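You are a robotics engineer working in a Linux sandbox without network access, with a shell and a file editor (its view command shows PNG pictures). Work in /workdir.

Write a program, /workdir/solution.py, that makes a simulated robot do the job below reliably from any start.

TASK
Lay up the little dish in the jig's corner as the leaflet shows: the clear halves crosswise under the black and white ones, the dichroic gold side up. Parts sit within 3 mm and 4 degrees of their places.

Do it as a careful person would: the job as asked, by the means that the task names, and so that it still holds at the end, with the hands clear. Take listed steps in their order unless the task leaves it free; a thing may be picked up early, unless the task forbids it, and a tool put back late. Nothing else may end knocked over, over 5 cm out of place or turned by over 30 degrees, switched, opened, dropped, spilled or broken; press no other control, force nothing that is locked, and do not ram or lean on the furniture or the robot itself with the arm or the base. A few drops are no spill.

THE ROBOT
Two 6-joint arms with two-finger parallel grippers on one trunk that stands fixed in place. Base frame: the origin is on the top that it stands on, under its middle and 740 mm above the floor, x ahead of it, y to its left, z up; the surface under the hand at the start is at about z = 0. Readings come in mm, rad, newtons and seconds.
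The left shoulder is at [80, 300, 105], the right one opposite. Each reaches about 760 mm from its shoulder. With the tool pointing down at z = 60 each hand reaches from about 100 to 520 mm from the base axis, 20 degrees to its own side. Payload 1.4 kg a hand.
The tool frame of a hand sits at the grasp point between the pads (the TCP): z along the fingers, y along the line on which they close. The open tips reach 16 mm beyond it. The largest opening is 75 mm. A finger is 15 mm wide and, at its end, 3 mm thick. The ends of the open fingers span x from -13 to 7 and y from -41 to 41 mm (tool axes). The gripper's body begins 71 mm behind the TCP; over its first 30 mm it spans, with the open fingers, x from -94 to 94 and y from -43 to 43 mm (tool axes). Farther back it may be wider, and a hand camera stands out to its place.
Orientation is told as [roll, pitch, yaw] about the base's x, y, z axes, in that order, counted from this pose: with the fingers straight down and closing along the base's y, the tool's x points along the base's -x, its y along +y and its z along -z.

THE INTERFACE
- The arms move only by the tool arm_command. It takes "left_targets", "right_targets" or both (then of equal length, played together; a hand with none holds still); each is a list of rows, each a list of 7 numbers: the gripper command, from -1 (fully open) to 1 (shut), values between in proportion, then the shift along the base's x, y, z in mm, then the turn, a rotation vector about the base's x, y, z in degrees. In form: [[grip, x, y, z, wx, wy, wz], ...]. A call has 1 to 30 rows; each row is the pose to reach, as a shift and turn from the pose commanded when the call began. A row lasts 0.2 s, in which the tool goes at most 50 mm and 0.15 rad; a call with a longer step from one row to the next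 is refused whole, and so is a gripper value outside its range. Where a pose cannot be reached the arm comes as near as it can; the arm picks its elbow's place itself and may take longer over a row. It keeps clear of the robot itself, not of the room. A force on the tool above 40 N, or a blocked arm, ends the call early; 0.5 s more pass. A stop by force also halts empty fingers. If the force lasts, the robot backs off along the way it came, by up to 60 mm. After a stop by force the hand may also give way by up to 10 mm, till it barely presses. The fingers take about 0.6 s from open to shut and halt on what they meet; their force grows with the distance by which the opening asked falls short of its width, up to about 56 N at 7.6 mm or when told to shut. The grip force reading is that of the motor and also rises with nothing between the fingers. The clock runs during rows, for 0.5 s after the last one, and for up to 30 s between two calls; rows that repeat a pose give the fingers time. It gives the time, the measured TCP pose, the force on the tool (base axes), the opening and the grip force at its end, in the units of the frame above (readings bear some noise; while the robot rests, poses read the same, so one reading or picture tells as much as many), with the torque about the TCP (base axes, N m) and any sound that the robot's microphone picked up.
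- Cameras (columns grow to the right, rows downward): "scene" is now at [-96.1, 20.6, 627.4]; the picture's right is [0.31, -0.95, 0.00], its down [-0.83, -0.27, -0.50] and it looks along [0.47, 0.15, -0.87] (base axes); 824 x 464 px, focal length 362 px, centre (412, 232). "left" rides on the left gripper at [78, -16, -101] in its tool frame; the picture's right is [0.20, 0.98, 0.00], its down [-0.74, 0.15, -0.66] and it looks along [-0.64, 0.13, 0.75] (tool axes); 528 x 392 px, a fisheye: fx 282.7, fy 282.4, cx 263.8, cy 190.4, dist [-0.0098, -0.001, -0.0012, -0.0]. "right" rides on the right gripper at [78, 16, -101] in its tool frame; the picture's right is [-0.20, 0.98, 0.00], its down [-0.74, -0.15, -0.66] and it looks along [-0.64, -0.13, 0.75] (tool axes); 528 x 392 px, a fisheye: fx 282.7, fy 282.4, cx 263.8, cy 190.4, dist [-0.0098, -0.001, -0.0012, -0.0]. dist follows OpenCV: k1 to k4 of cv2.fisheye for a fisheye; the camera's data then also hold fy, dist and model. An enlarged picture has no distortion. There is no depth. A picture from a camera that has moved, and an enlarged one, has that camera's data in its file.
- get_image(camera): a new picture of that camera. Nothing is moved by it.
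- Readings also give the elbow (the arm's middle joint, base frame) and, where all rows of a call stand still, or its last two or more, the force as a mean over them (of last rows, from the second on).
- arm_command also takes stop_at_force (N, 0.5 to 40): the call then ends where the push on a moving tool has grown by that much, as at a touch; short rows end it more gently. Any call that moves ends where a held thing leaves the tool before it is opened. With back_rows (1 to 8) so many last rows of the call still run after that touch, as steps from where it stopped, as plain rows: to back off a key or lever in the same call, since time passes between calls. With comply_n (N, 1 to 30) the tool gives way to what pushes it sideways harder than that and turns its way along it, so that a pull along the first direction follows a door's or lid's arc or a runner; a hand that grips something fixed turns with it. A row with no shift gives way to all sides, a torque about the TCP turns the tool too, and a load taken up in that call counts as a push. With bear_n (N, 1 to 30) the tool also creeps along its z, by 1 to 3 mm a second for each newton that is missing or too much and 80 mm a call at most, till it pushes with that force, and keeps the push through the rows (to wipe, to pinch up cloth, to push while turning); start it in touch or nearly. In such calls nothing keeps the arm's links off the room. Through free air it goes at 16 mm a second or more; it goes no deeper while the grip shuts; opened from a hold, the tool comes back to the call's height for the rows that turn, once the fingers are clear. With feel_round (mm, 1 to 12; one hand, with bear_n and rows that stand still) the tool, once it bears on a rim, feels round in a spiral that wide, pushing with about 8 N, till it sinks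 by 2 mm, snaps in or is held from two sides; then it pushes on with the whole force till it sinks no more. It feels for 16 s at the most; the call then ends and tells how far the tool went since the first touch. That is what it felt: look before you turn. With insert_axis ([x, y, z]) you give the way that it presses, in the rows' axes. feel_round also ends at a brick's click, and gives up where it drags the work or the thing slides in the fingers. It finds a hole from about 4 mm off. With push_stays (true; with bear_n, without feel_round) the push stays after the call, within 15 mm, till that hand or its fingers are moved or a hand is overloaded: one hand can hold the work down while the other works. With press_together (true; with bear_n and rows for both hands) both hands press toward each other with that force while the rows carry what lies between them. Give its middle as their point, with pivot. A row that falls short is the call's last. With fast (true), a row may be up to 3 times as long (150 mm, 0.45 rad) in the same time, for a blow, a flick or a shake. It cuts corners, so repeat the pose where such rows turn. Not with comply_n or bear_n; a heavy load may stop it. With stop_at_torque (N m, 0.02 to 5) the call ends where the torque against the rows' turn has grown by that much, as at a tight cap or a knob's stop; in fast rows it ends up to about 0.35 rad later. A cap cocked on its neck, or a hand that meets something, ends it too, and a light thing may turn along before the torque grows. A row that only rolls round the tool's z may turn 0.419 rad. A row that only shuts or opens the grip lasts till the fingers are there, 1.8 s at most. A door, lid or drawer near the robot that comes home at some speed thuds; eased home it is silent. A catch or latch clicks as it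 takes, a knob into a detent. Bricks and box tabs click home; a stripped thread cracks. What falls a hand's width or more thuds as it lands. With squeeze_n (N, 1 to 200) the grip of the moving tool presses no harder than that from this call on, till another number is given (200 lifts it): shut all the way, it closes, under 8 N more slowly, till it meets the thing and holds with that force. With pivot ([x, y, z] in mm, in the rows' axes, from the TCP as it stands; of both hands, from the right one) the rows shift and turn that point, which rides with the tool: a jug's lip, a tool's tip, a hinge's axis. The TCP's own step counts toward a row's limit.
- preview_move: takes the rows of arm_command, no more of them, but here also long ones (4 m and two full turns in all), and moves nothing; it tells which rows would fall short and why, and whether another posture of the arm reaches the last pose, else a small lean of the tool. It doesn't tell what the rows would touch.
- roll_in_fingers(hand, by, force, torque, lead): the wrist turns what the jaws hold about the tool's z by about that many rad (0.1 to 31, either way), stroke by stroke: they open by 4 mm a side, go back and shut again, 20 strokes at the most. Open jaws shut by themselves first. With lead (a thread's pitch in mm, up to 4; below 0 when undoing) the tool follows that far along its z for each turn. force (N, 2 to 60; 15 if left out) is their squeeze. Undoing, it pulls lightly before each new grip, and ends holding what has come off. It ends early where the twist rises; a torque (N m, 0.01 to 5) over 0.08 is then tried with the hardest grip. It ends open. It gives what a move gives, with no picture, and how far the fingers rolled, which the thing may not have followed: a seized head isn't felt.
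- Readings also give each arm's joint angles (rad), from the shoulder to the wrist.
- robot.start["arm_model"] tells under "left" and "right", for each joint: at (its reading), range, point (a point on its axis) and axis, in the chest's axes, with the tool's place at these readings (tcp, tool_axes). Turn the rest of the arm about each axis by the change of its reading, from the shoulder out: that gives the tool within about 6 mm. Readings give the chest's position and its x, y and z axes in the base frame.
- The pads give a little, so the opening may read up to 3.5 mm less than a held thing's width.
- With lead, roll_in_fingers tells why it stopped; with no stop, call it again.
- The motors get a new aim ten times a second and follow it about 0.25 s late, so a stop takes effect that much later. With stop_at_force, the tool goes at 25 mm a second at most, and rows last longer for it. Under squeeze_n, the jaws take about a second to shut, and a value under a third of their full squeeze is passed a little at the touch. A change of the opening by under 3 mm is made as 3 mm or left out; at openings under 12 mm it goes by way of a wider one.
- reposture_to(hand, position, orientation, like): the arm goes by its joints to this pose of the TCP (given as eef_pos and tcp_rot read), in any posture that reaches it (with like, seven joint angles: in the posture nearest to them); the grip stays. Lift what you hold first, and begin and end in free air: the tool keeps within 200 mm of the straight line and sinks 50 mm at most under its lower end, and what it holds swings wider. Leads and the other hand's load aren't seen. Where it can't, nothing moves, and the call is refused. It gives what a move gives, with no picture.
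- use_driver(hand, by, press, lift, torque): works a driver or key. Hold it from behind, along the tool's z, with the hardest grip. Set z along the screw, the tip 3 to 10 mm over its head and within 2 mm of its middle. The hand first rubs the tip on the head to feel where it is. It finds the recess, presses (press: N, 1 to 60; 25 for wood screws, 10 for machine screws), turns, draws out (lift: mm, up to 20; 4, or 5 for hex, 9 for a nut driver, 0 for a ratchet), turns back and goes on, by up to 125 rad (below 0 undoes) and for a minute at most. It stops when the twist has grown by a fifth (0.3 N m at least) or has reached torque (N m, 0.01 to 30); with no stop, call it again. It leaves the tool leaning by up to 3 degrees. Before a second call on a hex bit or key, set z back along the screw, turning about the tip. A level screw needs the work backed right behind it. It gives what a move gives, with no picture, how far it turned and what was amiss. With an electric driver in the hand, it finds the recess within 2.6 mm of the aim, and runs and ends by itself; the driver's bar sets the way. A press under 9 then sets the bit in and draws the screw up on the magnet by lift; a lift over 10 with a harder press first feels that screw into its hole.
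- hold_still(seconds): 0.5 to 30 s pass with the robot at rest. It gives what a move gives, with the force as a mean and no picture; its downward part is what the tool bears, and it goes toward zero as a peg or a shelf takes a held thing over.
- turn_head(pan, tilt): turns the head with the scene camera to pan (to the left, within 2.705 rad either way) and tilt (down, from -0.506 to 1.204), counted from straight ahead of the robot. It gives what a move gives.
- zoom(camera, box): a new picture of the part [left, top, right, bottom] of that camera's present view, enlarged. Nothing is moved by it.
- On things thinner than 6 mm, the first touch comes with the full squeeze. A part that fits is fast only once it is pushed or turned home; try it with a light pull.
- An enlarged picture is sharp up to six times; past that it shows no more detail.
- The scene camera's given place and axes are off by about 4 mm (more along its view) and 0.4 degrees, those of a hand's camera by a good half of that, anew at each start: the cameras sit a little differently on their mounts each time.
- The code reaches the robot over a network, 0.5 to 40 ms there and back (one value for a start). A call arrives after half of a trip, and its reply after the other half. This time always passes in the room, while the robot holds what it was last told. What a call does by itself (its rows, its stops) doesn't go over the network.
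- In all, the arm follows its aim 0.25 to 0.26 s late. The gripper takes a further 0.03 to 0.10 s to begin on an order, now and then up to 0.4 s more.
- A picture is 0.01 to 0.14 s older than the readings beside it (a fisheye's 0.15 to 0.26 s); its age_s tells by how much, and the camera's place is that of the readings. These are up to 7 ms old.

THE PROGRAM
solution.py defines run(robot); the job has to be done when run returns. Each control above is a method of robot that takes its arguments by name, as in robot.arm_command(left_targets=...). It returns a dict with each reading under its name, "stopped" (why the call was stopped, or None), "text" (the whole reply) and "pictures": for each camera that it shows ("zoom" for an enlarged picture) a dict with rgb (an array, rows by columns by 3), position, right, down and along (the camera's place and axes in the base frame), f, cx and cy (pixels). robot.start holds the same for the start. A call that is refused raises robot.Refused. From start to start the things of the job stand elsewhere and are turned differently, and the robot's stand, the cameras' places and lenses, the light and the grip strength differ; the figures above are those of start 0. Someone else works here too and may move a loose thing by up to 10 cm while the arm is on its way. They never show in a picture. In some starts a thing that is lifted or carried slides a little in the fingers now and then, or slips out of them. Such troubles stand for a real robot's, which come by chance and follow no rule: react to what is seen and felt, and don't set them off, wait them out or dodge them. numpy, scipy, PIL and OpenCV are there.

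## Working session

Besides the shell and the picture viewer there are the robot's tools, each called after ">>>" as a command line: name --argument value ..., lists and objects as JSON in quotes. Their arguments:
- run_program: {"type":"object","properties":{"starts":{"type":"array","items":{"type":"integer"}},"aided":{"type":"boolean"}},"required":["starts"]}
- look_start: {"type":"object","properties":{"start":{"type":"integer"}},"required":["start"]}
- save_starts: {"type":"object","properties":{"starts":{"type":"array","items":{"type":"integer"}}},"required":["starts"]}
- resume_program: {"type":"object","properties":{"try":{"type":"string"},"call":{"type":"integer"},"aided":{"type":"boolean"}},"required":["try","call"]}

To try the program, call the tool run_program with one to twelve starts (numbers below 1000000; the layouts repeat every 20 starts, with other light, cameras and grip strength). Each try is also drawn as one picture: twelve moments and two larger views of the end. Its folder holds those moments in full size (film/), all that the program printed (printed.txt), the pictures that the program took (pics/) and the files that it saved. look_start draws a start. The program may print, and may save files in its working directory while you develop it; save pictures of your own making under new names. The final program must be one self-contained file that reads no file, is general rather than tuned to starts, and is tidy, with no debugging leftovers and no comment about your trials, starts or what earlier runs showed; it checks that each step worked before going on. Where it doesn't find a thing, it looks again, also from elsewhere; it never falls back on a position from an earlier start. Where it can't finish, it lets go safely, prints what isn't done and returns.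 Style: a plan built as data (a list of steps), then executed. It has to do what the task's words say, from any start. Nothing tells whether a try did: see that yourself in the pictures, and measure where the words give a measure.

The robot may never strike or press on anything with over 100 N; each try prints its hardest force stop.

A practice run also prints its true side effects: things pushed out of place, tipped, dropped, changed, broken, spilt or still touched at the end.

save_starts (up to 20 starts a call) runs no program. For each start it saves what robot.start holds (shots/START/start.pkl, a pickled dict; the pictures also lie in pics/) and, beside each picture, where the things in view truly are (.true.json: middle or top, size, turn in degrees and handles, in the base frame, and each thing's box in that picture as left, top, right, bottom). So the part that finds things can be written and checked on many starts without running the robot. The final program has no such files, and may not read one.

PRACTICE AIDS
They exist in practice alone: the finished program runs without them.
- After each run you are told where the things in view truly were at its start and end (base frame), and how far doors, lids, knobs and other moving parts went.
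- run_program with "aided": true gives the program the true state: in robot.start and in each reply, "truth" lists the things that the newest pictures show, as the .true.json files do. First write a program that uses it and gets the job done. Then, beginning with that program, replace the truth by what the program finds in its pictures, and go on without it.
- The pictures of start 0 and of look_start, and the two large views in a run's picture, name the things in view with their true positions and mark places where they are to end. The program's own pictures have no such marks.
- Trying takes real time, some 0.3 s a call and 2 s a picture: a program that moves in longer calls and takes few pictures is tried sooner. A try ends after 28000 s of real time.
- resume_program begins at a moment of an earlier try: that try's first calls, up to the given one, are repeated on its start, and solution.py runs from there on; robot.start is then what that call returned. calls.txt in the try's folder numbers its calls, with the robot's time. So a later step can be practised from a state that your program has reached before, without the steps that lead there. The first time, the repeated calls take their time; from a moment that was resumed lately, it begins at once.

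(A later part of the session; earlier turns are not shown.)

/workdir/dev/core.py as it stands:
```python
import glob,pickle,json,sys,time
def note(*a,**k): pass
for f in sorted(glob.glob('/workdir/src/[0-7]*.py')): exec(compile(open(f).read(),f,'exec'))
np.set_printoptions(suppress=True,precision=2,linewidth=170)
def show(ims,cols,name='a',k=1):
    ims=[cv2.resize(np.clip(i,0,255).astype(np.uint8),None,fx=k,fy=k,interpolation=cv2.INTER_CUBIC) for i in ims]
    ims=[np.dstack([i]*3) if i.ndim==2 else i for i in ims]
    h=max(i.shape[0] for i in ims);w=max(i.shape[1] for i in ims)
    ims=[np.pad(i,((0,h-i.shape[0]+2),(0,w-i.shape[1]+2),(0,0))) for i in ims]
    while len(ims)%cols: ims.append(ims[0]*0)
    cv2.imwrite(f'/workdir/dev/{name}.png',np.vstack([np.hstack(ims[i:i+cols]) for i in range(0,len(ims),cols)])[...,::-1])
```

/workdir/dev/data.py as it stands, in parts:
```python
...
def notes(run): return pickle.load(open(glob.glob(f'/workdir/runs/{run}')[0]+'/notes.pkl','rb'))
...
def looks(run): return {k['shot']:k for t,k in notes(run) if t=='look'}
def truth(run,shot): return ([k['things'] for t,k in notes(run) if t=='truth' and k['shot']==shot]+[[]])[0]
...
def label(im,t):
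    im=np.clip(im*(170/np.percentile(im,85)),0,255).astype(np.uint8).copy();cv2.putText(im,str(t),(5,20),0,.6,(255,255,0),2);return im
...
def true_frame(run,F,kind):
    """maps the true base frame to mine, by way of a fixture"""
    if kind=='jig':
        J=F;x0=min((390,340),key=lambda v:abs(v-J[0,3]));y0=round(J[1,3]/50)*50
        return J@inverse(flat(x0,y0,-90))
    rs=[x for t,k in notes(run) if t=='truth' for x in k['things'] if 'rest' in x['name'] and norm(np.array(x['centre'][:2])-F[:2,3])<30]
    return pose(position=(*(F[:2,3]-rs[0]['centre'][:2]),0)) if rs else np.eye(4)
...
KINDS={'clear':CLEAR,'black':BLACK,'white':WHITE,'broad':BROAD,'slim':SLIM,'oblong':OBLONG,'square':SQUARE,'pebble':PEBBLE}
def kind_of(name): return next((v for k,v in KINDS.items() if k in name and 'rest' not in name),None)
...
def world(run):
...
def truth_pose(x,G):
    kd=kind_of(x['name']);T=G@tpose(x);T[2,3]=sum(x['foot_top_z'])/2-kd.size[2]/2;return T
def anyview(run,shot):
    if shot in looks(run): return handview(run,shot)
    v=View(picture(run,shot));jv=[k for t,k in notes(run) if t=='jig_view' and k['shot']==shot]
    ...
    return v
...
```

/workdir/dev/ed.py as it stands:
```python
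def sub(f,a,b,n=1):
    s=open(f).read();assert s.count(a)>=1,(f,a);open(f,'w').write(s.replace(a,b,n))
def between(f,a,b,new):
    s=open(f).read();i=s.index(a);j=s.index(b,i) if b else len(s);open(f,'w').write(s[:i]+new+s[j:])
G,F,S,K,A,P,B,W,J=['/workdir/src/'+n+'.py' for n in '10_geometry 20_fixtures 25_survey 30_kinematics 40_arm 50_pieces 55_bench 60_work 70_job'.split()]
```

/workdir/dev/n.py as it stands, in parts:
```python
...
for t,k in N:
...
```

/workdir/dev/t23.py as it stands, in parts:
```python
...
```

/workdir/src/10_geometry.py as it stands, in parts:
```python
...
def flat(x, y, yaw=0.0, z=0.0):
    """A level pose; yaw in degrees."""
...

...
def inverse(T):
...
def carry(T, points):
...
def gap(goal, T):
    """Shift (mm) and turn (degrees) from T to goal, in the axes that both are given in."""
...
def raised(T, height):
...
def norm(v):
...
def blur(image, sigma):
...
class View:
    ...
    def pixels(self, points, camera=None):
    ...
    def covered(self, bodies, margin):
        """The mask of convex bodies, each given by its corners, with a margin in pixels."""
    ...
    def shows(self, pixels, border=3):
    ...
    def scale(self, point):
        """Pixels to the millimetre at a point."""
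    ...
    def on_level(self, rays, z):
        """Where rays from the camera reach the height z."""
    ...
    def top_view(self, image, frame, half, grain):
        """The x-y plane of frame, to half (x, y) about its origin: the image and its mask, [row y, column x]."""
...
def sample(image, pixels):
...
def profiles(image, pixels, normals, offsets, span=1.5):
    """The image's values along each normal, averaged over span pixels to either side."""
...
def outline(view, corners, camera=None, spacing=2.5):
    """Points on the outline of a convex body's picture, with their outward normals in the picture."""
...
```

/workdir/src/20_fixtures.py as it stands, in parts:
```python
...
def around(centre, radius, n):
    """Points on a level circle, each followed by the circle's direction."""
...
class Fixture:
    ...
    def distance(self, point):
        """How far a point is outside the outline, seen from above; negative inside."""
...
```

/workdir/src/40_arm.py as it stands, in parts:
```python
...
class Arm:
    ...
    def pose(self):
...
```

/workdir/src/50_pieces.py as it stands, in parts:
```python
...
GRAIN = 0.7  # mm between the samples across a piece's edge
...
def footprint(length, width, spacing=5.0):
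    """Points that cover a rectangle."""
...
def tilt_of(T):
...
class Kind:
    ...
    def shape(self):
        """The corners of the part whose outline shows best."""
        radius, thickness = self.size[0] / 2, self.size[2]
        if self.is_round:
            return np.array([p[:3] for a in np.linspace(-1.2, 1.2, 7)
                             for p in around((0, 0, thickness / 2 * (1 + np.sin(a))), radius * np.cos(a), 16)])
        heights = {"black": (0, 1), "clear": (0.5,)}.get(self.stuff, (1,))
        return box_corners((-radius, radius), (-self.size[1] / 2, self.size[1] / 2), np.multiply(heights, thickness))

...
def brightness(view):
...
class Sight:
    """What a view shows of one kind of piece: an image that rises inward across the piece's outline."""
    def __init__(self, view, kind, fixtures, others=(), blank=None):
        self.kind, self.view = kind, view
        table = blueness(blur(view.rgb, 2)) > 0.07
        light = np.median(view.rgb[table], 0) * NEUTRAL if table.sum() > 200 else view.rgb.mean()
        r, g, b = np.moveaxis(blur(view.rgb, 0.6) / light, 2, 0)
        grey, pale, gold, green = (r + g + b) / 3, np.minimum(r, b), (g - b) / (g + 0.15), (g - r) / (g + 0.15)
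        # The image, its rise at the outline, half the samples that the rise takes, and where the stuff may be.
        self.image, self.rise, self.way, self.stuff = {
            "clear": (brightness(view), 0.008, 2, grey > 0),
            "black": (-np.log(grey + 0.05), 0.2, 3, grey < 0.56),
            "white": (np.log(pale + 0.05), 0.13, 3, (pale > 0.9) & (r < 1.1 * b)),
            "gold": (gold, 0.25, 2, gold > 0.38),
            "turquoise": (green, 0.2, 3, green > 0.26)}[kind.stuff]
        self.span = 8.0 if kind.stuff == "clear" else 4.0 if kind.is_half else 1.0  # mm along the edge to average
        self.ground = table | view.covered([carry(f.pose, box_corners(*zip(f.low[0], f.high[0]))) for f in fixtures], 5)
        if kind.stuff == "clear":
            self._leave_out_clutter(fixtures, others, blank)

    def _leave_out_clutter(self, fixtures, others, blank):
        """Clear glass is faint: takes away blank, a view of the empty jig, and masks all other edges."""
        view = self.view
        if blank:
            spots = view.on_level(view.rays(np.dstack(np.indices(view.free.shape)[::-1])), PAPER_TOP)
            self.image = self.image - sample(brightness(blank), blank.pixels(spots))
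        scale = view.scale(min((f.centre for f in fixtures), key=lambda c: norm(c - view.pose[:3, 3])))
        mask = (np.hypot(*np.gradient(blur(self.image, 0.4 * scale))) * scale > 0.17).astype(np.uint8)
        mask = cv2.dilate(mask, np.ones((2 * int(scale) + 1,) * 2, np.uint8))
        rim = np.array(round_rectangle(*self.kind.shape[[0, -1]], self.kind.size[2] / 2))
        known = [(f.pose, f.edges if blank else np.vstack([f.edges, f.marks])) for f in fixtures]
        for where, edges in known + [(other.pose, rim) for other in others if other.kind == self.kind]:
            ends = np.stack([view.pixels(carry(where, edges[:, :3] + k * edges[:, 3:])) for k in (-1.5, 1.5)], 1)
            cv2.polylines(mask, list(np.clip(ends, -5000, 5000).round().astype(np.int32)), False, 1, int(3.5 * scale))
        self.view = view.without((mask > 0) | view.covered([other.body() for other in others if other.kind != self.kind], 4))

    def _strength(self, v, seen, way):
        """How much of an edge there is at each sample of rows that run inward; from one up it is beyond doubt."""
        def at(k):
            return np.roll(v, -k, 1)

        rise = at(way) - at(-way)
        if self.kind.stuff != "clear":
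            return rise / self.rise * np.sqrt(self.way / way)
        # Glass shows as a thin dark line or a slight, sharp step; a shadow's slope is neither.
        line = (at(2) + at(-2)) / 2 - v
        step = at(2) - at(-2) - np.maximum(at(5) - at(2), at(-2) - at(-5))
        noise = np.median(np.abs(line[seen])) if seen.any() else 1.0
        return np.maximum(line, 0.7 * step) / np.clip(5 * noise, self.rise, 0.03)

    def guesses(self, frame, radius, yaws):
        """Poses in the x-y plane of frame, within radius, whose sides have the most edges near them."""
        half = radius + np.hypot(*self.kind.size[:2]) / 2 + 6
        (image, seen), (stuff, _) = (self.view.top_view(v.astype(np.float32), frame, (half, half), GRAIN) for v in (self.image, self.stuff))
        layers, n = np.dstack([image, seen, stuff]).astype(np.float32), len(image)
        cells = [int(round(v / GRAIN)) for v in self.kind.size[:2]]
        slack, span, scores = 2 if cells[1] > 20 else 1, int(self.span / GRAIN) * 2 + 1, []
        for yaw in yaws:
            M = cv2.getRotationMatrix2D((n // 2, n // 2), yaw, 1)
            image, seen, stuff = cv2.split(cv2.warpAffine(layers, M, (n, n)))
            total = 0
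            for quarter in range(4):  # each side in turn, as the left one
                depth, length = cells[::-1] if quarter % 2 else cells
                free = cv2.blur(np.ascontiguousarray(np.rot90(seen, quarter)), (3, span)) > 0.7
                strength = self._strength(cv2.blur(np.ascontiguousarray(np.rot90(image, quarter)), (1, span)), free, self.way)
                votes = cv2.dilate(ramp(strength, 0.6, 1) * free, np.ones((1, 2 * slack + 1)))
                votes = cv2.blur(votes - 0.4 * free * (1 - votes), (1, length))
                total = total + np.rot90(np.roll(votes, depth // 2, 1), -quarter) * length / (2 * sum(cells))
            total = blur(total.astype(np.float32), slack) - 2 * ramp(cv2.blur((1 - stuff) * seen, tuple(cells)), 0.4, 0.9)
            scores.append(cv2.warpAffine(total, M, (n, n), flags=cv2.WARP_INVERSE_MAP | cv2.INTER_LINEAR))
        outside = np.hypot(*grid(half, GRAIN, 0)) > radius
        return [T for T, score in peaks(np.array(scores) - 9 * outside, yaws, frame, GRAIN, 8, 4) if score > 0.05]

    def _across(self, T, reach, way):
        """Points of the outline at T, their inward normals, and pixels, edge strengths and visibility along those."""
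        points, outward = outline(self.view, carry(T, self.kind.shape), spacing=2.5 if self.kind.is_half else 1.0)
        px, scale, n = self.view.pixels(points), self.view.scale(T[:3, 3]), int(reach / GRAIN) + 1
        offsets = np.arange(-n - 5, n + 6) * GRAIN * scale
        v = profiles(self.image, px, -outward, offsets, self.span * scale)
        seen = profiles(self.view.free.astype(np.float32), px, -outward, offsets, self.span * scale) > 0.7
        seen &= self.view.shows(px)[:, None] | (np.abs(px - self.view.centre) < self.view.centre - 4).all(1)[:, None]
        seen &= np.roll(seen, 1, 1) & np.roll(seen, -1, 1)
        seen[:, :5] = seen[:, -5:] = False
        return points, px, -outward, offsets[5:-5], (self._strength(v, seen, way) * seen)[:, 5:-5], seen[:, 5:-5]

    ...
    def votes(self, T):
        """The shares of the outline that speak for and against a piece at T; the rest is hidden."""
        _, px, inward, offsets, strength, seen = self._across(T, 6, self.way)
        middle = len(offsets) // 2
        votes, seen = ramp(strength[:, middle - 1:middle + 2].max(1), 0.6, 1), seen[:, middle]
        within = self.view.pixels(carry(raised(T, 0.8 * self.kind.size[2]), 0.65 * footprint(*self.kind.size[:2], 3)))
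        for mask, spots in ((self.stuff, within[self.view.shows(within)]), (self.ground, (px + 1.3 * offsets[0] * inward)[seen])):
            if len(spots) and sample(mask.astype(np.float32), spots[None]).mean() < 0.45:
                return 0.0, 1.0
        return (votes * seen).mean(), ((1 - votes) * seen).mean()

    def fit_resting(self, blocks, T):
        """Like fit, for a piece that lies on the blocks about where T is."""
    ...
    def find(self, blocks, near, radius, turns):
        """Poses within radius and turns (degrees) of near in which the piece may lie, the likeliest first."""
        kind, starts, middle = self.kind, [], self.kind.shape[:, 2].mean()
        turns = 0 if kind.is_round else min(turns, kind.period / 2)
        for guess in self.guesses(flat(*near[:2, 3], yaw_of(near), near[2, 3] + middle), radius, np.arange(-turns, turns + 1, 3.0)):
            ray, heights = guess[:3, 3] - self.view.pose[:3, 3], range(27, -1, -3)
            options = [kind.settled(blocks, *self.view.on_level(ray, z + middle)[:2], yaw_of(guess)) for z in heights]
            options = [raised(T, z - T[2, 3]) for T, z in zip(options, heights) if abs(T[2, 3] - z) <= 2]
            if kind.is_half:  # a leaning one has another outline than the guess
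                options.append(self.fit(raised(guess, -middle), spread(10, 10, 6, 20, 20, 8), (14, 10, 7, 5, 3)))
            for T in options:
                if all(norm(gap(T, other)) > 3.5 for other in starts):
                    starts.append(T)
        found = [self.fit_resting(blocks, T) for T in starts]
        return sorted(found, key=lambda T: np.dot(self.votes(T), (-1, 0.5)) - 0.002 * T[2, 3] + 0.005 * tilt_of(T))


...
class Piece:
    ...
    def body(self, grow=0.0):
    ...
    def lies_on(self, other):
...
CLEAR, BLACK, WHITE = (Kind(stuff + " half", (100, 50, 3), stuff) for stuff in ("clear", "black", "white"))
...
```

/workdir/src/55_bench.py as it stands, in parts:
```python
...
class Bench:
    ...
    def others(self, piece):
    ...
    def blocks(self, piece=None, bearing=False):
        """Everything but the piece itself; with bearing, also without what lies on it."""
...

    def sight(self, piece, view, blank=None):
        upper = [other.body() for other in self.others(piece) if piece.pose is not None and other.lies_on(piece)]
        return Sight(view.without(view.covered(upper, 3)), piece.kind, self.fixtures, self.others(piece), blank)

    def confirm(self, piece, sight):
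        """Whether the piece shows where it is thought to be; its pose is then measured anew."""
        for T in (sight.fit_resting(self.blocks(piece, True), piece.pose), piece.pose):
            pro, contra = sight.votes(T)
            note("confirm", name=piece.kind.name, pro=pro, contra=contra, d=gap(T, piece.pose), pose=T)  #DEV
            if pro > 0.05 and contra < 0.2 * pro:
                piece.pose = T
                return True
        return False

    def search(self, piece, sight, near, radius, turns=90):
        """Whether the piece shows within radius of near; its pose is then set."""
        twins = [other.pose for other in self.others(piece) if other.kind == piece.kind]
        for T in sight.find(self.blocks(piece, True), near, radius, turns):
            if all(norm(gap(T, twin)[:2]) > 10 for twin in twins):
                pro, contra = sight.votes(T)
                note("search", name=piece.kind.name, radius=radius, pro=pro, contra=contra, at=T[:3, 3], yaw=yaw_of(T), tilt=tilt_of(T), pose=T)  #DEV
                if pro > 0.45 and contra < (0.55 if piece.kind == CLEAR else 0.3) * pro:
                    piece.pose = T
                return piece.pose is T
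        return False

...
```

View /workdir/dev/a.png

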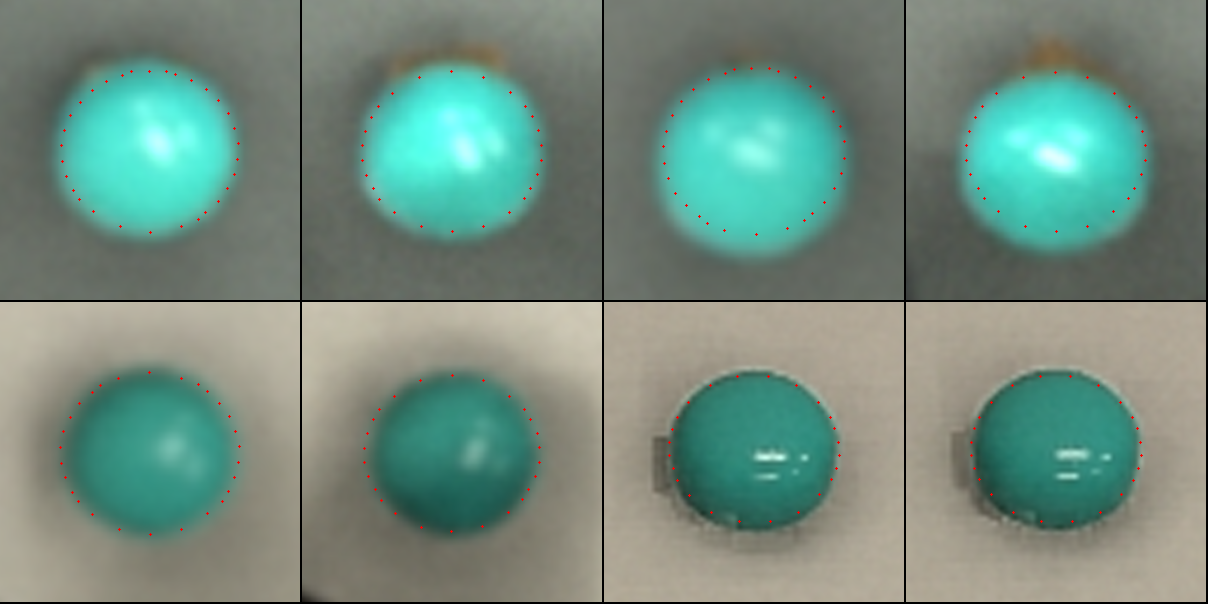

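```bash
cd /workdir && cat > dev/mv.py <<'E'
"""moves with grip/opening: python3 dev/mv.py run from to key"""
exec(open('/workdir/dev/data.py').read())
np.set_printoptions(precision=1)
run=sys.argv[1];a,b=int(sys.argv[2]),int(sys.argv[3]);key=sys.argv[4:]
for t,k in notes(run):
    if not a<=k['call']<=b: continue
    if t=='move': s=k['side'];r=k['reply'];print(k['call'],s[0],'g',round(k['last'][0],2),k['last'][1:4],'op',r[s+'_opening'],'ff',r[s+'_finger_force'],'F',r[s+'_contact_force'],k['stopped'] or '',r.get('sound',''))
    if t=='look': print(k['call'],k['shot'],'look tips',k['tips'][:3,3],k['count'],round(k['share'],2))
    if t=='truth' and key:
        cur=[(x['name'][:5],*[int(v) for v in x['centre']],int(x['yaw']),x['tilt']) for x in k['things'] if any(y in x['name'] for y in key)]
        if cur!=globals().get('last'): print('   ',cur)
        last=cur
E
python3 dev/mv.py 013_start27 519 531 pebble | sed 's/  */ /g'; python3 dev/n.py 013_start27 519 529;python3 dev/mv.py 013_start32 43 55 clear | sed 's/  */ /g'; python3 dev/n.py 013_start32 36 53 | cut -c1-150;python3 dev/mv.py 013_start32 318 326 broad | sed 's/  */ /g'; python3 dev/n.py 013_start32 312 325 | cut -c1-150
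```

```text
 [('turqu', 365, -227, 22, -65, 0)]
519 r g 0.15 [ 0.4 -0.3 3.7] op 32.9 ff 0.0 F [-0.9, 0.2, -0.4] 
520 151 look tips [ 365.4 -232.6 23.1] 214 0.65
521 r g 0.15 [-1.8 0.6 -0.8] op 32.9 ff 0.0 F [1.2, 0.7, -0.7] 
522 r g 0.15 [-1. -0.6 -0.3] op 32.9 ff 0.1 F [1.5, 1.3, 0.4] 
523 152 look tips [ 365.1 -232.8 24.1] 215 0.65
524 r g 0.15 [-0.9 0.4 -1.2] op 32.9 ff 0.0 F [6.6, 0.7, 0.7] 
525 r g 0.15 [ 1.6 -0.1 -0.8] op 32.9 ff 0.0 F [-1.6, -0.9, -0.3] 
526 153 look tips [ 363.7 -233.5 23. ] 193 0.64
527 r g 1.0 [0. 0. 0.] op 0.0 ff 36.2 F [0.7, 1.3, 3.0] 
528 r g 1.0 [0. 0. 0.] op 0.0 ff 36.0 F [0.7, 0.8, 3.2] 
529 r g 0.15 [0. 0. 0.] op 31.9 ff 0.0 F [-0.1, 0.3, 1.4] 
530 r g 0.15 [-0.1 -0. 55.6] op 31.9 ff 0.1 F [0.6, -0.4, -1.0] 
531 r g 0.15 [-112.5 -139.2 52.5] op 31.9 ff 0.0 F [-1.1, 0.5, -2.6] 
520/151 steer k=0 off=[ 1.3 -0.2 0.2 -0. 0.1 -0. ] strain=-1.02
523/152 steer k=1 off=[ 0.9 -0.3 1.2 0.1 -0.1 -0. ] strain=0.57
526/153 steer k=2 off=[-0.4 -1.1 0.1 0. -0.1 -0. ] strain=0.43
528/153 gripped pebble opening=0.00 off=[ 1.1 0.4 -0.1]
529/153 TROUBLE the fingers missed the pebble
 [('clear', 274, 355, 21, -108, 0), ('clear', 255, 240, 19, -117, 9)]
43 21 look tips [254.2 238.9 31.9] 134 0.81
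44 l g -0.76 [ 0. -1. -16.5] op 65.5 ff 0.0 F [-0.1, 0.6, 0.6] 
45 l g -0.76 [-0.4 -0.8 -1.5] op 65.5 ff 0.1 F [-0.3, 0.8, 2.0] 
46 22 look tips [254.5 238.5 18.1] 126 0.85
47 l g -0.76 [-0.4 -0.8 -1.4] op 65.5 ff 0.1 F [-1.0, 0.2, 3.2] 
48 l g -0.76 [-0.4 -0.5 -1.2] op 65.5 ff 0.1 F [0.2, 1.1, 4.3] 
49 23 look tips [254.2 238.5 18.1] 132 0.86
50 l g -0.76 [ 0.7 -0.4 5.9] op 65.5 ff 0.0 F [-0.8, 1.0, -0.7] 
 [('clear', 274, 355, 21, -108, 0), ('clear', 261, 249, 20, -118, 12)]
51 l g 1.0 [0. 0. 0.] op 0.0 ff 31.4 F [-0.6, -0.5, 0.1] 
52 l g 1.0 [0. 0. 0.] op 0.0 ff 31.6 F [0.2, -0.3, 0.9] 
 [('clear', 274, 355, 21, -108, 0), ('clear', 265, 260, 21, -117, 0)]
53 l g -0.76 [0. 0. 0.] op 66.0 ff 0.2 F [0.2, -0.5, 0.1] 
54 l g -0.76 [ 0. -0. 61.6] op 66.0 ff 0.1 F [3.6, -0.1, 0.8] 
55 l g -0.76 [ -2.8 140.1 45.6] op 66.0 ff 0.0 F [-1.0, -0.2, -1.0] 
39/20 confirm clear half pro=0.67 contra=0.05 d=[ 1.7 -3.8 -0.2 0.8 -2.4 -1.8]
43/21 confirm clear half pro=0.50 contra=0.07 d=[ 0.1 -0.7 -0.8 -0.6 0.2 -0.7]
43/21 steer k=0 off=[ 0.1 1.1 1.2 0.6 -0.4 0.7] strain=-1.39
46/22 steer k=0 off=[ 0.4 0.8 1.3 0.2 -0.3 -0.5] strain=2.64
49/23 steer k=1 off=[ 0.1 0.8 0. 0.2 -0. -0. ] strain=5.35
52/23 gripped clear half opening=0.00 off=[ 0.8 1.5 -3.3]
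53/23 TROUBLE the fingers missed the clear half
 [('broad', 347, -299, 21, -94, 0)]
318 r g 0.25 [-1.2 1.2 -0.7] op 29.9 ff 0.2 F [-0.8, 0.1, 0.4] 
319 98 look tips [ 345.8 -296.4 19. ] 149 0.85
320 r g 0.25 [ 1.5 -2.6 1.4] op 29.9 ff 0.0 F [0.4, 0.2, 0.6] 
321 r g 0.25 [0.9 0.9 0.7] op 29.9 ff 0.1 F [-1.7, 0.1, -1.1] 
322 99 look tips [ 345.8 -297.9 19.9] 149 0.85
 [('broad', 349, -300, 21, -95, 0)]
323 r g 1.0 [0. 0. 0.] op 0.0 ff 0.1 F [0.9, 0.3, 0.4] 
324 r g 1.0 [0. 0. 0.] op 0.0 ff 0.1 F [-0.2, 0.0, 0.3] 
325 r g 0.25 [0. 0. 0.] op 28.1 ff 0.0 F [-0.7, 0.7, 0.2] 
326 r g 0.25 [-0.3 0. 59.5] op 28.1 ff 0.1 F [-1.6, -0.4, -2.7] 
312/96 confirm broad bar pro=1.00 contra=0.00 d=[ 1.1 -2.1 -0. 0. -0. -0.3]
316/97 confirm broad bar pro=1.00 contra=0.00 d=[ 0.1 1.6 -0. -0. 0. -0.3]
316/97 steer k=0 off=[-2. -0.3 0. -0.1 -0.5 0.4] strain=-0.21
319/98 steer k=0 off=[-0.7 1.7 -0.7 0.2 0. 0.1] strain=-0.53
322/99 steer k=1 off=[-0.7 0.1 0.2 0.2 -0.1 0.1] strain=-1.05
324/99 gripped broad bar opening=0.00 off=[ 0.1 -0.8 -0.2]
325/99 TROUBLE the fingers missed the broad bar
```

```bash
cd /workdir && cat > dev/jv.py <<'E'
"""top views of jig pictures with believed outlines: python3 dev/jv.py run shot..."""
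exec(open('/workdir/dev/data.py').read())
run=sys.argv[1];F=world(run);ims=[];KN={k.name:k for k in KINDS.values()}
for s in map(int,sys.argv[2:]):
    v=anyview(run,s);T=F[0].pose@flat(55,-55,0,18);g=.4
    im=label(v.top_view(v.rgb,T,(85,85),g)[0][::-1],s)
    for t,k in notes(run):
        if t in('confirm','search') and k['shot']==s:
            pts,_=outline(v,carry(k['pose'],KN[k['name']].shape),spacing=3)
            q=carry(inverse(T),v.on_level(pts-v.pose[:3,3],18))
            for u in q: cv2.circle(im,(int(round(u[0]/g+212)),int(round(212-u[1]/g))),1,(255,0,0) if k['contra']<.2*k['pro'] else (0,0,255),-1)
    ims.append(im)
show(ims,3)
E
python3 dev/jv.py 013_start27 167 174 449; python3 dev/n.py 013_start27 566 566 | cut -c1-140;python3 dev/mv.py 013_start32 340 347 broad | sed 's/  */ /g';python3 dev/mv.py 013_start32 468 475 square | sed 's/  */ /g'; python3 dev/n.py 013_start32 340 475 gripped; python3 dev/t23.py 013_start32 >/dev/null
```

```text
566/167 confirm slim bar pro=1.00 contra=0.00 d=[-7.1 0. -0. -0. 0. 0.3]
566/167 confirm oblong pro=1.00 contra=0.00 d=[-7.2 0.3 -0. -0. -0. 1.4]
566/167 confirm square pro=1.00 contra=0.00 d=[-5.3 0.4 -0. -0. 0. 1.5]
566/167 confirm broad bar pro=1.00 contra=0.00 d=[ 0. -0.3 -0. -0. 0. -0.1]
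566/167 confirm pebble pro=1.00 contra=0.00 d=[-0.1 0. 0. 0. 0. -0. ]
566/167 confirm white half pro=0.98 contra=0.02 d=[-0.7 -0. -0. 0. 0.1 0. ]
566/167 confirm black half pro=0.99 contra=0.01 d=[-0.9 0. 0. -0. -0.2 -0.1]
566/167 state errors=[('cle', -0.2, -0.2, -0.2), ('cle', -0.2, 0.2, -0.0), ('bla', 0.8, 1.1, 0.2), ('whi', 1.8, 1.0, -0.2), ('bro', 0.2, -0.
 [('broad', 349, -300, 21, -95, 0)]
340 107 look tips [ 347.4 -294. 33.4] 180 0.93
341 r g 0.25 [ 1. -1.3 -13.6] op 27.0 ff 0.0 F [0.2, 0.6, 0.4] 
342 r g 0.25 [-0.2 1.7 1.2] op 27.0 ff 0.1 F [1.2, -0.6, -0.3] 
343 108 look tips [ 347.6 -294.7 19.2] 154 0.87
 [('broad', 347, -300, 21, -95, 2)]
344 r g 1.0 [0. 0. 0.] op 10.9 ff 16.2 F [0.1, 0.3, -0.9] 
345 r g 1.0 [0. 0. 0.] op 10.9 ff 16.7 F [0.1, -1.0, -0.5] 
 [('broad', 347, -300, 21, -95, 0)]
346 r g 1.0 [ 0.1 -0. 28.8] op 0.8 ff 0.1 F [0.6, -1.6, -1.8] stopped in row 3 (right hand): the held thing left the tool; the commanded pose is now the measured one 
347 r g 0.52 [0. 0. 0.] op 17.7 ff 0.1 F [-0.3, -0.2, -0.5] 
 [('littl', 282, -365, 21, -94, 0)]
468 r g 0.2 [ 2. 1.3 -0.9] op 29.9 ff 0.0 F [0.2, 0.0, 0.3] 
469 146 look tips [ 281.8 -360.9 18.3] 195 0.95
470 r g 0.2 [-1. 1.1 1.8] op 29.9 ff 0.1 F [0.8, -1.2, -1.1] 
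471 147 look tips [ 281. -360.1 18.3] 194 0.94
 [('littl', 282, -365, 21, -95, 1)]
472 r g 1.0 [0. 0. 0.] op 13.3 ff 14.2 F [1.0, -0.8, -0.5] 
473 r g 1.0 [0. 0. 0.] op 13.3 ff 14.6 F [-0.7, -0.4, 0.8] 
 [('littl', 283, -365, 21, -95, 0)]
474 r g 1.0 [-0.3 0. 29.8] op 0.0 ff 21.3 F [-0.3, -0.1, 0.0] stopped in row 4 (right hand): the held thing left the tool; the commanded pose is now the measured one 
475 r g 0.47 [0. 0. 0.] op 20.0 ff 0.1 F [-0.1, 0.2, -0.5] 
345/108 gripped broad bar opening=10.90 off=[ 0.3 -0.7 0.5]
368/117 gripped broad bar opening=11.20 off=[ 0.5 -0.2 1.2]
400/126 gripped slim bar opening=5.20 off=[-0.4 -0.7 0.5]
436/136 gripped oblong opening=20.30 off=[-1. -0.5 -0.1]
473/147 gripped square opening=13.30 off=[ 0.3 -0.1 0.7]
```

View /workdir/dev/a.png

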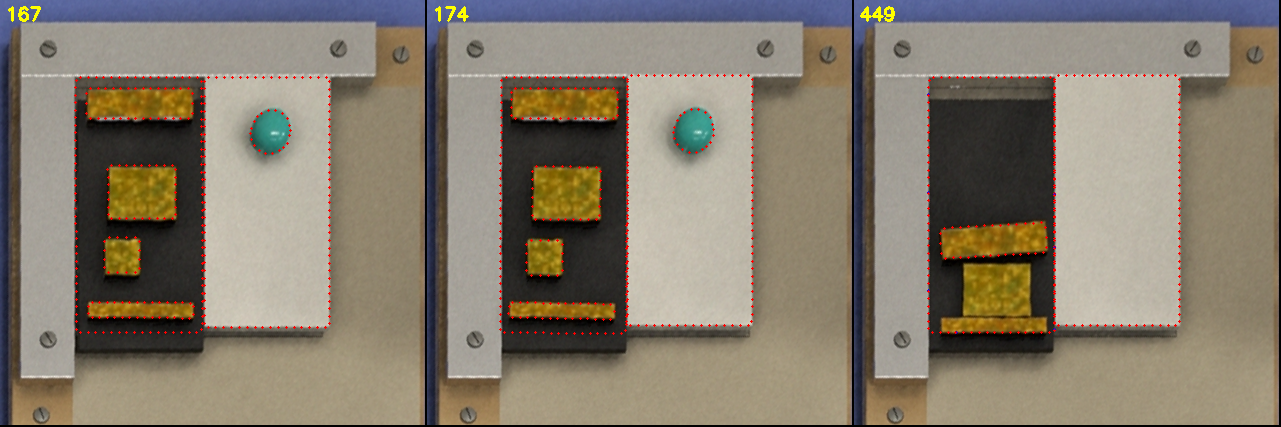

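```bash
cd /workdir && cat > dev/t26.py <<'E'
exec(open('/workdir/dev/data.py').read())
np.set_printoptions(precision=1)
def sides(S,T):
    S.rise=.008
    pts,px,inw,off,st,seen=S._across(T,6,2);loc=carry(inverse(T),pts);m=len(off)//2
    v=profiles(S.image,px,inw,np.arange(-14,15)*GRAIN*S.view.scale(T[:3,3]),8*S.view.scale(T[:3,3]));at=lambda k:np.roll(v,-k,1)
    line=(at(2)+at(-2))/2-v;step=at(2)-at(-2)-np.maximum(at(5)-at(2),at(-2)-at(-5));raw=np.maximum(line,.7*step)[:,13:16].max(1)
    noise=np.median(np.abs(line[:,5:-5][seen])) if seen.any() else 0
    out=[np.median(raw[k&seen[:,m]]) if (k&seen[:,m]).sum()>5 else np.nan for k in(loc[:,0]>49.9,loc[:,0]<-49.9,loc[:,1]>24.9,loc[:,1]<-24.9)]
    return np.sort(out)*100,noise*500
R={}
for d in sorted(glob.glob('runs/01[23]_*')):
    run=os.path.basename(d);F=world(run);L=looks(run);seen=set()
    for t,k in notes(run):
        if t not in('search','confirm') or k['name']!='clear half' or k['pro']<.35: continue
        T=k['pose']
        if F[0].distance(T[:3,3])<0: continue
        key=(k['shot'] in L,*(T[:2,3]/15).round())
        if key in seen: continue
        seen.add(key)
        true=any(norm(np.array(x['centre'][:2])-T[:2,3])<12 for x in truth(run,k['shot']) if 'clear' in x['name'])
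        v=anyview(run,k['shot']);s,n=sides(Sight(v,CLEAR,F),T)
        print(run,'hand' if k['shot'] in L else 'head','TRUE ' if true else 'false',round(T[2,3]),round(tilt_of(T)),'pro %.2f %.2f'%(k['pro'],k['contra']),s,'thr %.1f'%n)
E
python3 dev/t26.py | sort -k3,3 -k2,2 | awk '$3=="TRUE" || $7>0.47' | sed 's/_start/_/;s/  */ /g' | head -90
```

```text
012_27 hand TRUE 19 0 pro 0.79 0.00 [4.1 6.1 7.4 nan] thr 1.3
012_32 hand TRUE 19 0 pro 0.79 0.00 [4. 4.1 8.5 nan] thr 3.1
012_32 hand TRUE 19 0 pro 0.79 0.01 [ 3.3 5.1 10.6 nan] thr 3.5
012_55 hand TRUE 14 19 pro 0.76 0.03 [3.6 5.3 5.4 6. ] thr 3.1
012_55 hand TRUE 19 0 pro 0.81 0.00 [ 4.6 5. 10.4 nan] thr 3.5
013_20 hand TRUE 19 0 pro 0.75 0.00 [4.8 5. 9.1 nan] thr 2.9
013_20 hand TRUE 19 0 pro 0.95 0.03 [5.2 6. 8.1 8.2] thr 3.9
013_27 hand TRUE 19 0 pro 0.52 0.26 [ 0.2 7.3 14.6 nan] thr 1.7
013_27 hand TRUE 19 0 pro 0.75 0.00 [ 6.6 6.7 14.9 nan] thr 1.7
013_32 hand TRUE 17 11 pro 0.67 0.05 [4.5 4.9 5.7 7.3] thr 3.9
013_32 hand TRUE 19 0 pro 0.63 0.01 [4.5 5.9 6.4 nan] thr 4.4
013_32 hand TRUE 19 0 pro 0.66 0.11 [ 2.7 5.4 11.4 nan] thr 3.3
013_32 hand TRUE 19 0 pro 0.71 0.04 [3.4 5.5 8.6 nan] thr 3.4
013_32 hand TRUE 19 0 pro 0.72 0.07 [3.3 3.6 4.5 8.3] thr 3.4
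013_55 hand TRUE 19 0 pro 0.74 0.00 [5.5 6. 9.1 nan] thr 4.1
013_55 hand TRUE 19 0 pro 0.75 0.02 [ 3.7 5.1 10.1 nan] thr 4.0
012_20 head TRUE 19 0 pro 0.66 0.12 [2.4 3.4 5.4 nan] thr 2.4
012_27 head TRUE 19 0 pro 0.81 0.00 [5.8 6.5 7.4 nan] thr 2.9
012_27 head TRUE 19 0 pro 0.82 0.00 [4.5 6.1 8.6 nan] thr 2.8
012_32 head TRUE 14 2 pro 0.99 0.01 [3.8 5.7 5.7 7.9] thr 2.7
012_32 head TRUE 19 0 pro 0.83 0.01 [5.9 6.2 6.4 nan] thr 3.1
012_55 head TRUE 19 0 pro 0.62 0.00 [5.1 5.9 7. nan] thr 1.8
012_55 head TRUE 19 0 pro 0.96 0.01 [5.4 5.5 6.1 6.1] thr 1.9
013_20 head TRUE 19 0 pro 0.49 0.11 [ 0.7 7.8 14.1 nan] thr 2.9
013_27 head TRUE 19 0 pro 0.81 0.01 [5.5 6.6 8.3 nan] thr 2.8
013_27 head TRUE 19 0 pro 0.94 0.04 [0.8 4.5 5.4 5.4] thr 2.8
013_27 head TRUE 22 0 pro 0.37 0.43 [0.6 0.9 1.9 2.8] thr 2.1
013_32 head TRUE 17 9 pro 0.68 0.00 [-0. 0. 0.9 9.2] thr 2.7
013_32 head TRUE 19 0 pro 0.59 0.01 [0.3 0.4 0.4 9.6] thr 2.5
013_32 head TRUE 19 0 pro 0.82 0.14 [0.7 0.8 1.4 5.7] thr 3.8
013_32 head TRUE 19 0 pro 0.97 0.01 [0.4 0.5 0.9 5.2] thr 2.7
013_55 head TRUE 19 0 pro 0.75 0.00 [1.1 5.3 6.2 6.3] thr 2.9
013_55 head TRUE 19 0 pro 0.85 0.05 [3.7 4.3 4.4 6.1] thr 2.8
012_20 hand false 0 0 pro 0.51 0.19 [-1.1 1.9 1.9 nan] thr 2.2
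012_20 hand false 0 0 pro 0.63 0.21 [0. 0.8 1.3 2.5] thr 1.8
012_20 hand false 0 0 pro 0.68 0.26 [-1.2 0.5 1.5 2.4] thr 2.2
012_20 hand false 0 0 pro 0.68 0.30 [-0.6 0.7 1.5 2.5] thr 2.6
012_20 hand false 0 0 pro 0.69 0.18 [0.3 2.1 2.2 3.5] thr 1.9
012_32 hand false 15 19 pro 0.60 0.15 [ 1.2 1.3 2.5 11.2] thr 2.8
012_20 head false 0 0 pro 0.48 0.34 [0.7 0.9 4.4 7.9] thr 1.9
012_20 head false 0 0 pro 0.50 0.32 [0.4 0.7 0.9 4.1] thr 1.9
013_55 head false 0 0 pro 0.48 0.52 [0.1 0.3 0.7 0.8] thr 1.0
013_55 head false 0 0 pro 0.49 0.48 [0.1 0.2 0.3 0.3] thr 1.1
013_55 head false 0 0 pro 0.49 0.49 [0.1 0.3 0.5 nan] thr 0.9
013_55 head false 0 0 pro 0.50 0.43 [0.3 0.3 1. 8. ] thr 1.1
013_55 head false 0 0 pro 0.53 0.46 [ 0.2 0.7 0.8 12.6] thr 1.2
013_55 head false 0 0 pro 0.53 0.46 [0.2 0.6 0.6 nan] thr 0.9
013_55 head false 0 0 pro 0.54 0.44 [0.2 0.3 0.3 3.9] thr 1.0
013_55 head false 0 0 pro 0.59 0.39 [ 0.2 0.9 1.8 14.1] thr 1.1
```

```bash
cd /workdir && python3 - <<'E'
exec(open('/workdir/dev/ed.py').read())
sub(P,'(brightness(view), 0.008, 2, grey > 0)','(brightness(view), 0.03, 2, grey > 0)')
sub(P,"(pale > 0.9) & (r < 1.1 * b)","(pale > 0.7) & (r < 1.12 * b)")
sub(P,"        mask = (np.hypot(*np.gradient(blur(self.image, 0.4 * scale))) * scale > 0.17).astype(np.uint8)\n        mask = cv2.dilate(mask, np.ones((2 * int(scale) + 1,) * 2, np.uint8))\n",
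"        kernel = np.ones((2 * int(scale) + 1,) * 2, np.uint8)\n        steps = np.hypot(*np.gradient(blur(cv2.morphologyEx(self.image, cv2.MORPH_CLOSE, kernel), 0.4 * scale)))\n        mask = cv2.dilate((steps * scale > 0.17).astype(np.uint8), kernel)\n")
sub(P,"def _strength(self, v, seen, way):","def _strength(self, v, way):")
between(P,"        rise = at(way) - at(-way)","    def guesses",'''        if self.kind.stuff != "clear":
            return (at(way) - at(-way)) / self.rise * np.sqrt(self.way / way)
        # Glass shows as a thin dark line or a slight, sharp step; a shadow's slope is neither.
        line = (at(2) + at(-2)) / 2 - v
        step = at(2) - at(-2) - np.maximum(at(5) - at(2), at(-2) - at(-5))
        return np.maximum(line, 0.7 * step) / self.rise

''')
sub(P,"(1, span)), free, self.way)","(1, span)), self.way)")
sub(P,'''    def _across(self, T, reach, way):''','''    def _within(self, T):
        """Pixels on the top of a piece at T."""
        px = self.view.pixels(carry(raised(T, 0.8 * self.kind.size[2]), 0.65 * footprint(*self.kind.size[:2], 3)))
        return px[self.view.shows(px)]

    def _across(self, T, reach, way):''')
sub(P,"        seen = profiles(self.view.free","        within = self._within(T)\n        if self.kind.stuff != \"clear\" and len(within):  # shadows and glitter on the piece make no edge\n            v = np.minimum(v, np.median(sample(self.image, within[None])))\n        seen = profiles(self.view.free")
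sub(P,"self._strength(v, seen, way)","self._strength(v, way)")
sub(P,"        within = self.view.pixels(carry(raised(T, 0.8 * self.kind.size[2]), 0.65 * footprint(*self.kind.size[:2], 3)))\n","")
sub(P,"(self.stuff, within[self.view.shows(within)])","(self.stuff, self._within(T))")
sub(P,'''        if kind.stuff == "clear":
            self._leave''','''        if kind.is_half:
            self.stuff |= view.covered([other.body() for other in others if not other.kind.is_half], 2)
        if kind.stuff == "clear":
            self._leave''')
between(P,"        if self.is_round:\n            return np.array([p[:3]","        heights = {",'''        if self.is_round:  # a dome on a low foot
            rings = [(0, 0.9)] + [(2 + (thickness - 2) * np.sin(a), np.cos(a)) for a in np.linspace(0, 1.35, 6)]
            return np.array([p[:3] for z, share in rings for p in around((0, 0, z), radius * share, 16)])
''')
between(B,"    def sight(self","    def search",'''    def sight(self, piece, view, blank=None):
        return Sight(view, piece.kind, self.fixtures, self.others(piece), blank)

    def confirm(self, piece, sight):
        """Whether the piece shows where it is thought to be; its pose is then measured anew."""
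        faint = piece.kind == CLEAR
        for T in [sight.fit_resting(self.blocks(piece, True), piece.pose)] + [piece.pose] * faint:
            pro, contra = sight.votes(T)
            note("confirm", name=piece.kind.name, pro=pro, contra=contra, d=gap(T, piece.pose), pose=T)  #DEV
            if pro > 0.05 and contra < (0.2 if faint else 0.08) * pro:
                piece.pose = T
                return True
        return False

''')
E
cat > dev/t27.py <<'E'
"""replays the jig inspections of a run from the truth: errors by kind"""
exec(open('/workdir/dev/data.py').read())
class FB(Bench):
    def __init__(s,F,P): s.fixtures,s.pieces=F,P
R={};rng=np.random.default_rng(0);log=[]
def note(t,**k): log.append((t,k))
for d in sorted(glob.glob('runs/'+sys.argv[1])):
    run=os.path.basename(d);F=world(run);jv=[k['shot'] for t,k in notes(run) if t=='jig_view'];bl=anyview(run,jv[0]);G=true_frame(run,F[0].pose,'jig')@flat(-.4,-.4)
    for s in jv[1::int(sys.argv[2])]:
        v=anyview(run,s);P=[Piece(kind_of(x['name']),truth_pose(x,G)) for x in truth(run,s) if kind_of(x['name']) and not x['tilt']]
        P=[p for p in P if F[0].distance(p.pose[:3,3])<0];b=FB(F,P)
        for p in P: p.pose[2,3]=round(p.pose[2,3]/3)*3
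        for p in P:
            if p.kind==CLEAR and any(o.lies_on(p) for o in b.others(p)): R.setdefault('covered',[]).append(b.sight(p,v,bl).votes(p.pose));continue
            U=p.pose;S=b.sight(p,v,bl)
            for mode in('near','off9')[:1+(p.kind.is_half)]:
                p.pose=U@flat(*rng.normal(0,1,3)) if mode=='near' else U@flat(rng.choice([-9,9]),0)
                log.clear();ok=b.confirm(p,S);ok2=ok or b.search(p,S,p.pose,25);e=gap(inverse(F[0].pose)@p.pose,inverse(F[0].pose)@U)
                if not ok2 or norm(e[:2])>1.6: print(run,s,p.kind.name,mode,ok,ok2,e.round(1),[(round(k['pro'],2),round(k['contra'],2)) for t,k in log])
                R.setdefault(p.kind.name+' '+mode,[]).append((ok,log[-1][1]['pro'],log[-1][1]['contra'],*e[[0,1,5]]))
            p.pose=U
for k,a in sorted(R.items()):
    a=np.array(a,float)
    if k=='covered': print(k,len(a),a.max(0));continue
    print(k,len(a),'confirmed %.2f minpro %.2f maxcontra %.2f'%(a[:,0].mean(),a[:,1].min(),a[:,2].max()),'mean',a[:,3:].mean(0),'sd',a[:,3:].std(0))
E
time python3 dev/t27.py '013_*' 2
```

```text
013_start20 43 clear half off9 False False [9. 0. 0. 0. 0. 0.] [(np.float32(0.0), np.float32(0.28)), (np.float32(0.0), np.float32(0.28)), (np.float32(0.12), np.float32(0.0))]
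013_start20 74 black half off9 True True [-0.5 -2.6 -0.  -0.  -0.   0. ] [(np.float64(1.0), np.float64(0.0))]
013_start20 90 black half off9 False True [-0.5 -2.6 -0.  -0.  -0.   0. ] [(np.float64(0.64), np.float64(0.36)), (np.float64(1.0), np.float64(0.0))]
013_start20 106 black half off9 True True [-0.5 -2.6 -0.  -0.  -0.   0. ] [(np.float64(1.0), np.float64(0.0))]
013_start20 154 black half off9 True True [-0.5 -2.6 -0.  -0.  -0.   0. ] [(np.float64(1.0), np.float64(0.0))]
013_start27 46 clear half off9 False False [-9.  0.  0.  0.  0.  0.] [(np.float32(0.0), np.float32(0.26)), (np.float32(0.0), np.float32(0.25)), (np.float32(0.14), np.float32(0.03))]
013_start27 77 black half off9 True True [-0.8 -2.8  0.  -0.  -0.  -0.1] [(np.float64(1.0), np.float64(0.0))]
013_start27 91 black half off9 True True [-0.1 -2.8 -0.  -0.   0.  -0.1] [(np.float64(1.0), np.float64(0.0))]
013_start27 108 black half off9 True True [-0.  -2.9 -0.  -0.   0.  -0.1] [(np.float64(1.0), np.float64(0.0))]
013_start27 132 black half off9 True True [-0.1 -2.9 -0.  -0.   0.  -0.1] [(np.float64(1.0), np.float64(0.0))]
013_start27 147 black half off9 True True [-0.6 -2.9  0.  -0.  -0.   0.2] [(np.float64(1.0), np.float64(0.0))]
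013_start27 167 black half near False True [-0.9 -8.3 -0.  -0.  -0.   0. ] [(np.float64(0.89), np.float64(0.11)), (np.float64(0.95), np.float64(0.05))]
013_start27 167 black half off9 True True [-0.8 -8.4  0.  -0.  -0.   0.1] [(np.float64(0.95), np.float64(0.05))]
013_start27 183 black half near False True [-0.2 -6.  -0.   0.   0.   0. ] [(np.float64(0.89), np.float64(0.11)), (np.float64(0.98), np.float64(0.02))]
013_start27 183 black half off9 True True [-0.2 -6.  -0.   0.   0.   0. ] [(np.float64(0.98), np.float64(0.02))]
013_start27 216 black half near False True [ 0.  -2.1 -0.  -0.   0.  -0. ] [(np.float64(0.84), np.float64(0.16)), (np.float64(1.0), np.float64(0.0))]
013_start27 216 black half off9 False True [ 0.  -2.1  0.  -0.   0.  -0. ] [(np.float64(0.82), np.float64(0.18)), (np.float64(1.0), np.float64(0.0))]
013_start27 268 black half near False True [ 0.2 -2.8  0.   0.  -0.  -1. ] [(np.float64(0.92), np.float64(0.08)), (np.float64(0.92), np.float64(0.08))]
013_start27 268 black half off9 False True [-1.9 -2.9  0.  -0.  -0.   1. ] [(np.float64(0.92), np.float64(0.08)), (np.float64(0.93), np.float64(0.07))]
013_start27 283 black half near True True [-0.2 -2.  -0.   0.   0.  -0.2] [(np.float64(1.0), np.float64(0.0))]
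013_start27 283 black half off9 False True [-0.2 -2.1 -0.  -0.   0.  -0.2] [(np.float64(0.62), np.float64(0.38)), (np.float64(1.0), np.float64(0.0))]
013_start27 303 black half near False True [-0.1 -7.8 -0.  -0.   0.  -0. ] [(np.float64(0.89), np.float64(0.11)), (np.float64(0.96), np.float64(0.04))]
013_start27 303 black half off9 False True [-0.2 -7.8 -0.  -0.   0.  -0.3] [(np.float64(0.85), np.float64(0.15)), (np.float64(0.96), np.float64(0.04))]
013_start27 329 slim bar near False False [-0.8 -0.3  0.   0.   0.  -0.9] [(np.float64(0.72), np.float64(0.28)), (np.float64(0.72), np.float64(0.28))]
013_start27 329 oblong near False False [ 0.7  0.3  0.   0.   0.  -0.6] [(np.float64(0.61), np.float64(0.39)), (np.float64(0.62), np.float64(0.38))]
013_start27 405 slim bar near False False [ 0.6 -0.2  0.   0.   0.   0.4] [(np.float64(0.73), np.float64(0.27)), (np.float64(0.72), np.float64(0.28))]
013_start27 405 oblong near False False [-0.3  0.3  0.   0.   0.  -1.1] [(np.float64(0.71), np.float64(0.29)), (np.float64(0.71), np.float64(0.29))]
013_start27 421 slim bar near False False [ 1.7  0.6  0.   0.   0.  -1.5] [(np.float64(0.73), np.float64(0.27)), (np.float64(0.73), np.float64(0.27))]
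013_start27 421 oblong near False False [ 2.  -0.4  0.   0.   0.  -0.9] [(np.float64(0.71), np.float64(0.29)), (np.float64(0.72), np.float64(0.28))]
013_start27 440 slim bar near False False [-0.8 -1.   0.   0.   0.   0.1] [(np.float64(0.73), np.float64(0.27)), (np.float64(0.73), np.float64(0.27))]
013_start27 440 oblong near False False [-0.6 -0.8  0.   0.   0.   0.8] [(np.float64(0.72), np.float64(0.28)), (np.float64(0.72), np.float64(0.28))]
013_start32 63 clear half off9 False False [9. 0. 0. 0. 0. 0.] [(np.float32(0.01), np.float32(0.27)), (np.float32(0.01), np.float32(0.29)), (np.float32(0.24), np.float32(0.0))]
013_start32 79 black half off9 False True [ 0.2 -2.5  0.   0.   0.   0. ] [(np.float64(0.63), np.float64(0.37)), (np.float64(1.0), np.float64(0.0))]
013_start32 95 black half off9 True True [-0.4 -2.5  0.   0.   0.   0. ] [(np.float64(1.0), np.float64(0.0))]
013_start32 153 black half near True True [-0.3 -2.2  0.   0.  -0.   0. ] [(np.float64(1.0), np.float64(0.0))]
013_start32 153 black half off9 True True [-0.3 -2.5  0.   0.   0.   0. ] [(np.float64(1.0), np.float64(0.0))]
013_start32 170 black half off9 False True [-0.4 -2.5  0.   0.   0.   0. ] [(np.float64(0.63), np.float64(0.37)), (np.float64(1.0), np.float64(0.0))]
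013_start32 205 black half off9 True True [-0.3 -2.5  0.   0.   0.   0. ] [(np.float64(1.0), np.float64(0.0))]
013_start32 223 black half off9 True True [ 0.  -2.5  0.   0.   0.   0.2] [(np.float64(1.0), np.float64(0.0))]
013_start32 237 black half off9 True True [ 0.1 -2.6  0.   0.   0.  -0.1] [(np.float64(1.0), np.float64(0.0))]
013_start55 47 clear half near True True [-0.5 -3.1  1.6 -4.1 -0.1 -0.4] [(np.float32(0.12), np.float32(0.0))]
013_start55 47 clear half off9 False False [9. 0. 0. 0. 0. 0.] [(np.float32(0.01), np.float32(0.29)), (np.float32(0.01), np.float32(0.28)), (np.float32(0.12), np.float32(0.0))]
013_start55 148 clear half off9 False False [-9.  0.  0.  0.  0.  0.] [(np.float32(0.0), np.float32(0.29)), (np.float32(0.0), np.float32(0.28)), (np.float32(0.12), np.float32(0.0))]
black half near 36 confirmed 0.83 minpro 0.92 maxcontra 0.08 mean [-0.25 -1.01 -0.05] sd [0.38 2.08 0.18]
black half off9 36 confirmed 0.42 minpro 0.93 maxcontra 0.07 mean [-0.31 -2.1   0.02] sd [0.45 1.98 0.19]
broad bar near 24 confirmed 1.00 minpro 0.93 maxcontra 0.07 mean [-0.09  0.43 -0.04] sd [0.39 0.41 0.58]
clear half near 14 confirmed 1.00 minpro 0.11 maxcontra 0.02 mean [-0.3   0.09 -0.08] sd [0.5  0.92 0.2 ]
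clear half off9 14 confirmed 0.00 minpro 0.12 maxcontra 0.03 mean [ 0.4   0.2  -0.04] sd [5.38 0.22 0.07]
covered 70 [0.29 0.  ]
oblong near 22 confirmed 0.82 minpro 0.62 maxcontra 0.38 mean [-0.13  0.06 -0.35] sd [0.57 0.39 0.71]
pebble near 16 confirmed 1.00 minpro 1.00 maxcontra 0.00 mean [ 0.27  0.22 -0.47] sd [0.31 0.32 1.06]
slim bar near 21 confirmed 0.81 minpro 0.72 maxcontra 0.28 mean [-0.27 -0.37 -0.08] sd [0.56 0.32 0.52]
square near 16 confirmed 0.88 minpro 0.84 maxcontra 0.16 mean [-0.14 -0.18  0.75] sd [0.4  0.5  2.06]
white half near 27 confirmed 0.96 minpro 0.97 maxcontra 0.03 mean [-0.12 -0.36 -0.  ] sd [0.33 0.66 0.11]
white half off9 27 confirmed 0.00 minpro 0.97 maxcontra 0.03 mean [-0.11  0.18  0.01] sd [0.32 0.4  0.12]
real	1m15.068s
user	1m53.238s
sys	0m0.432s
```

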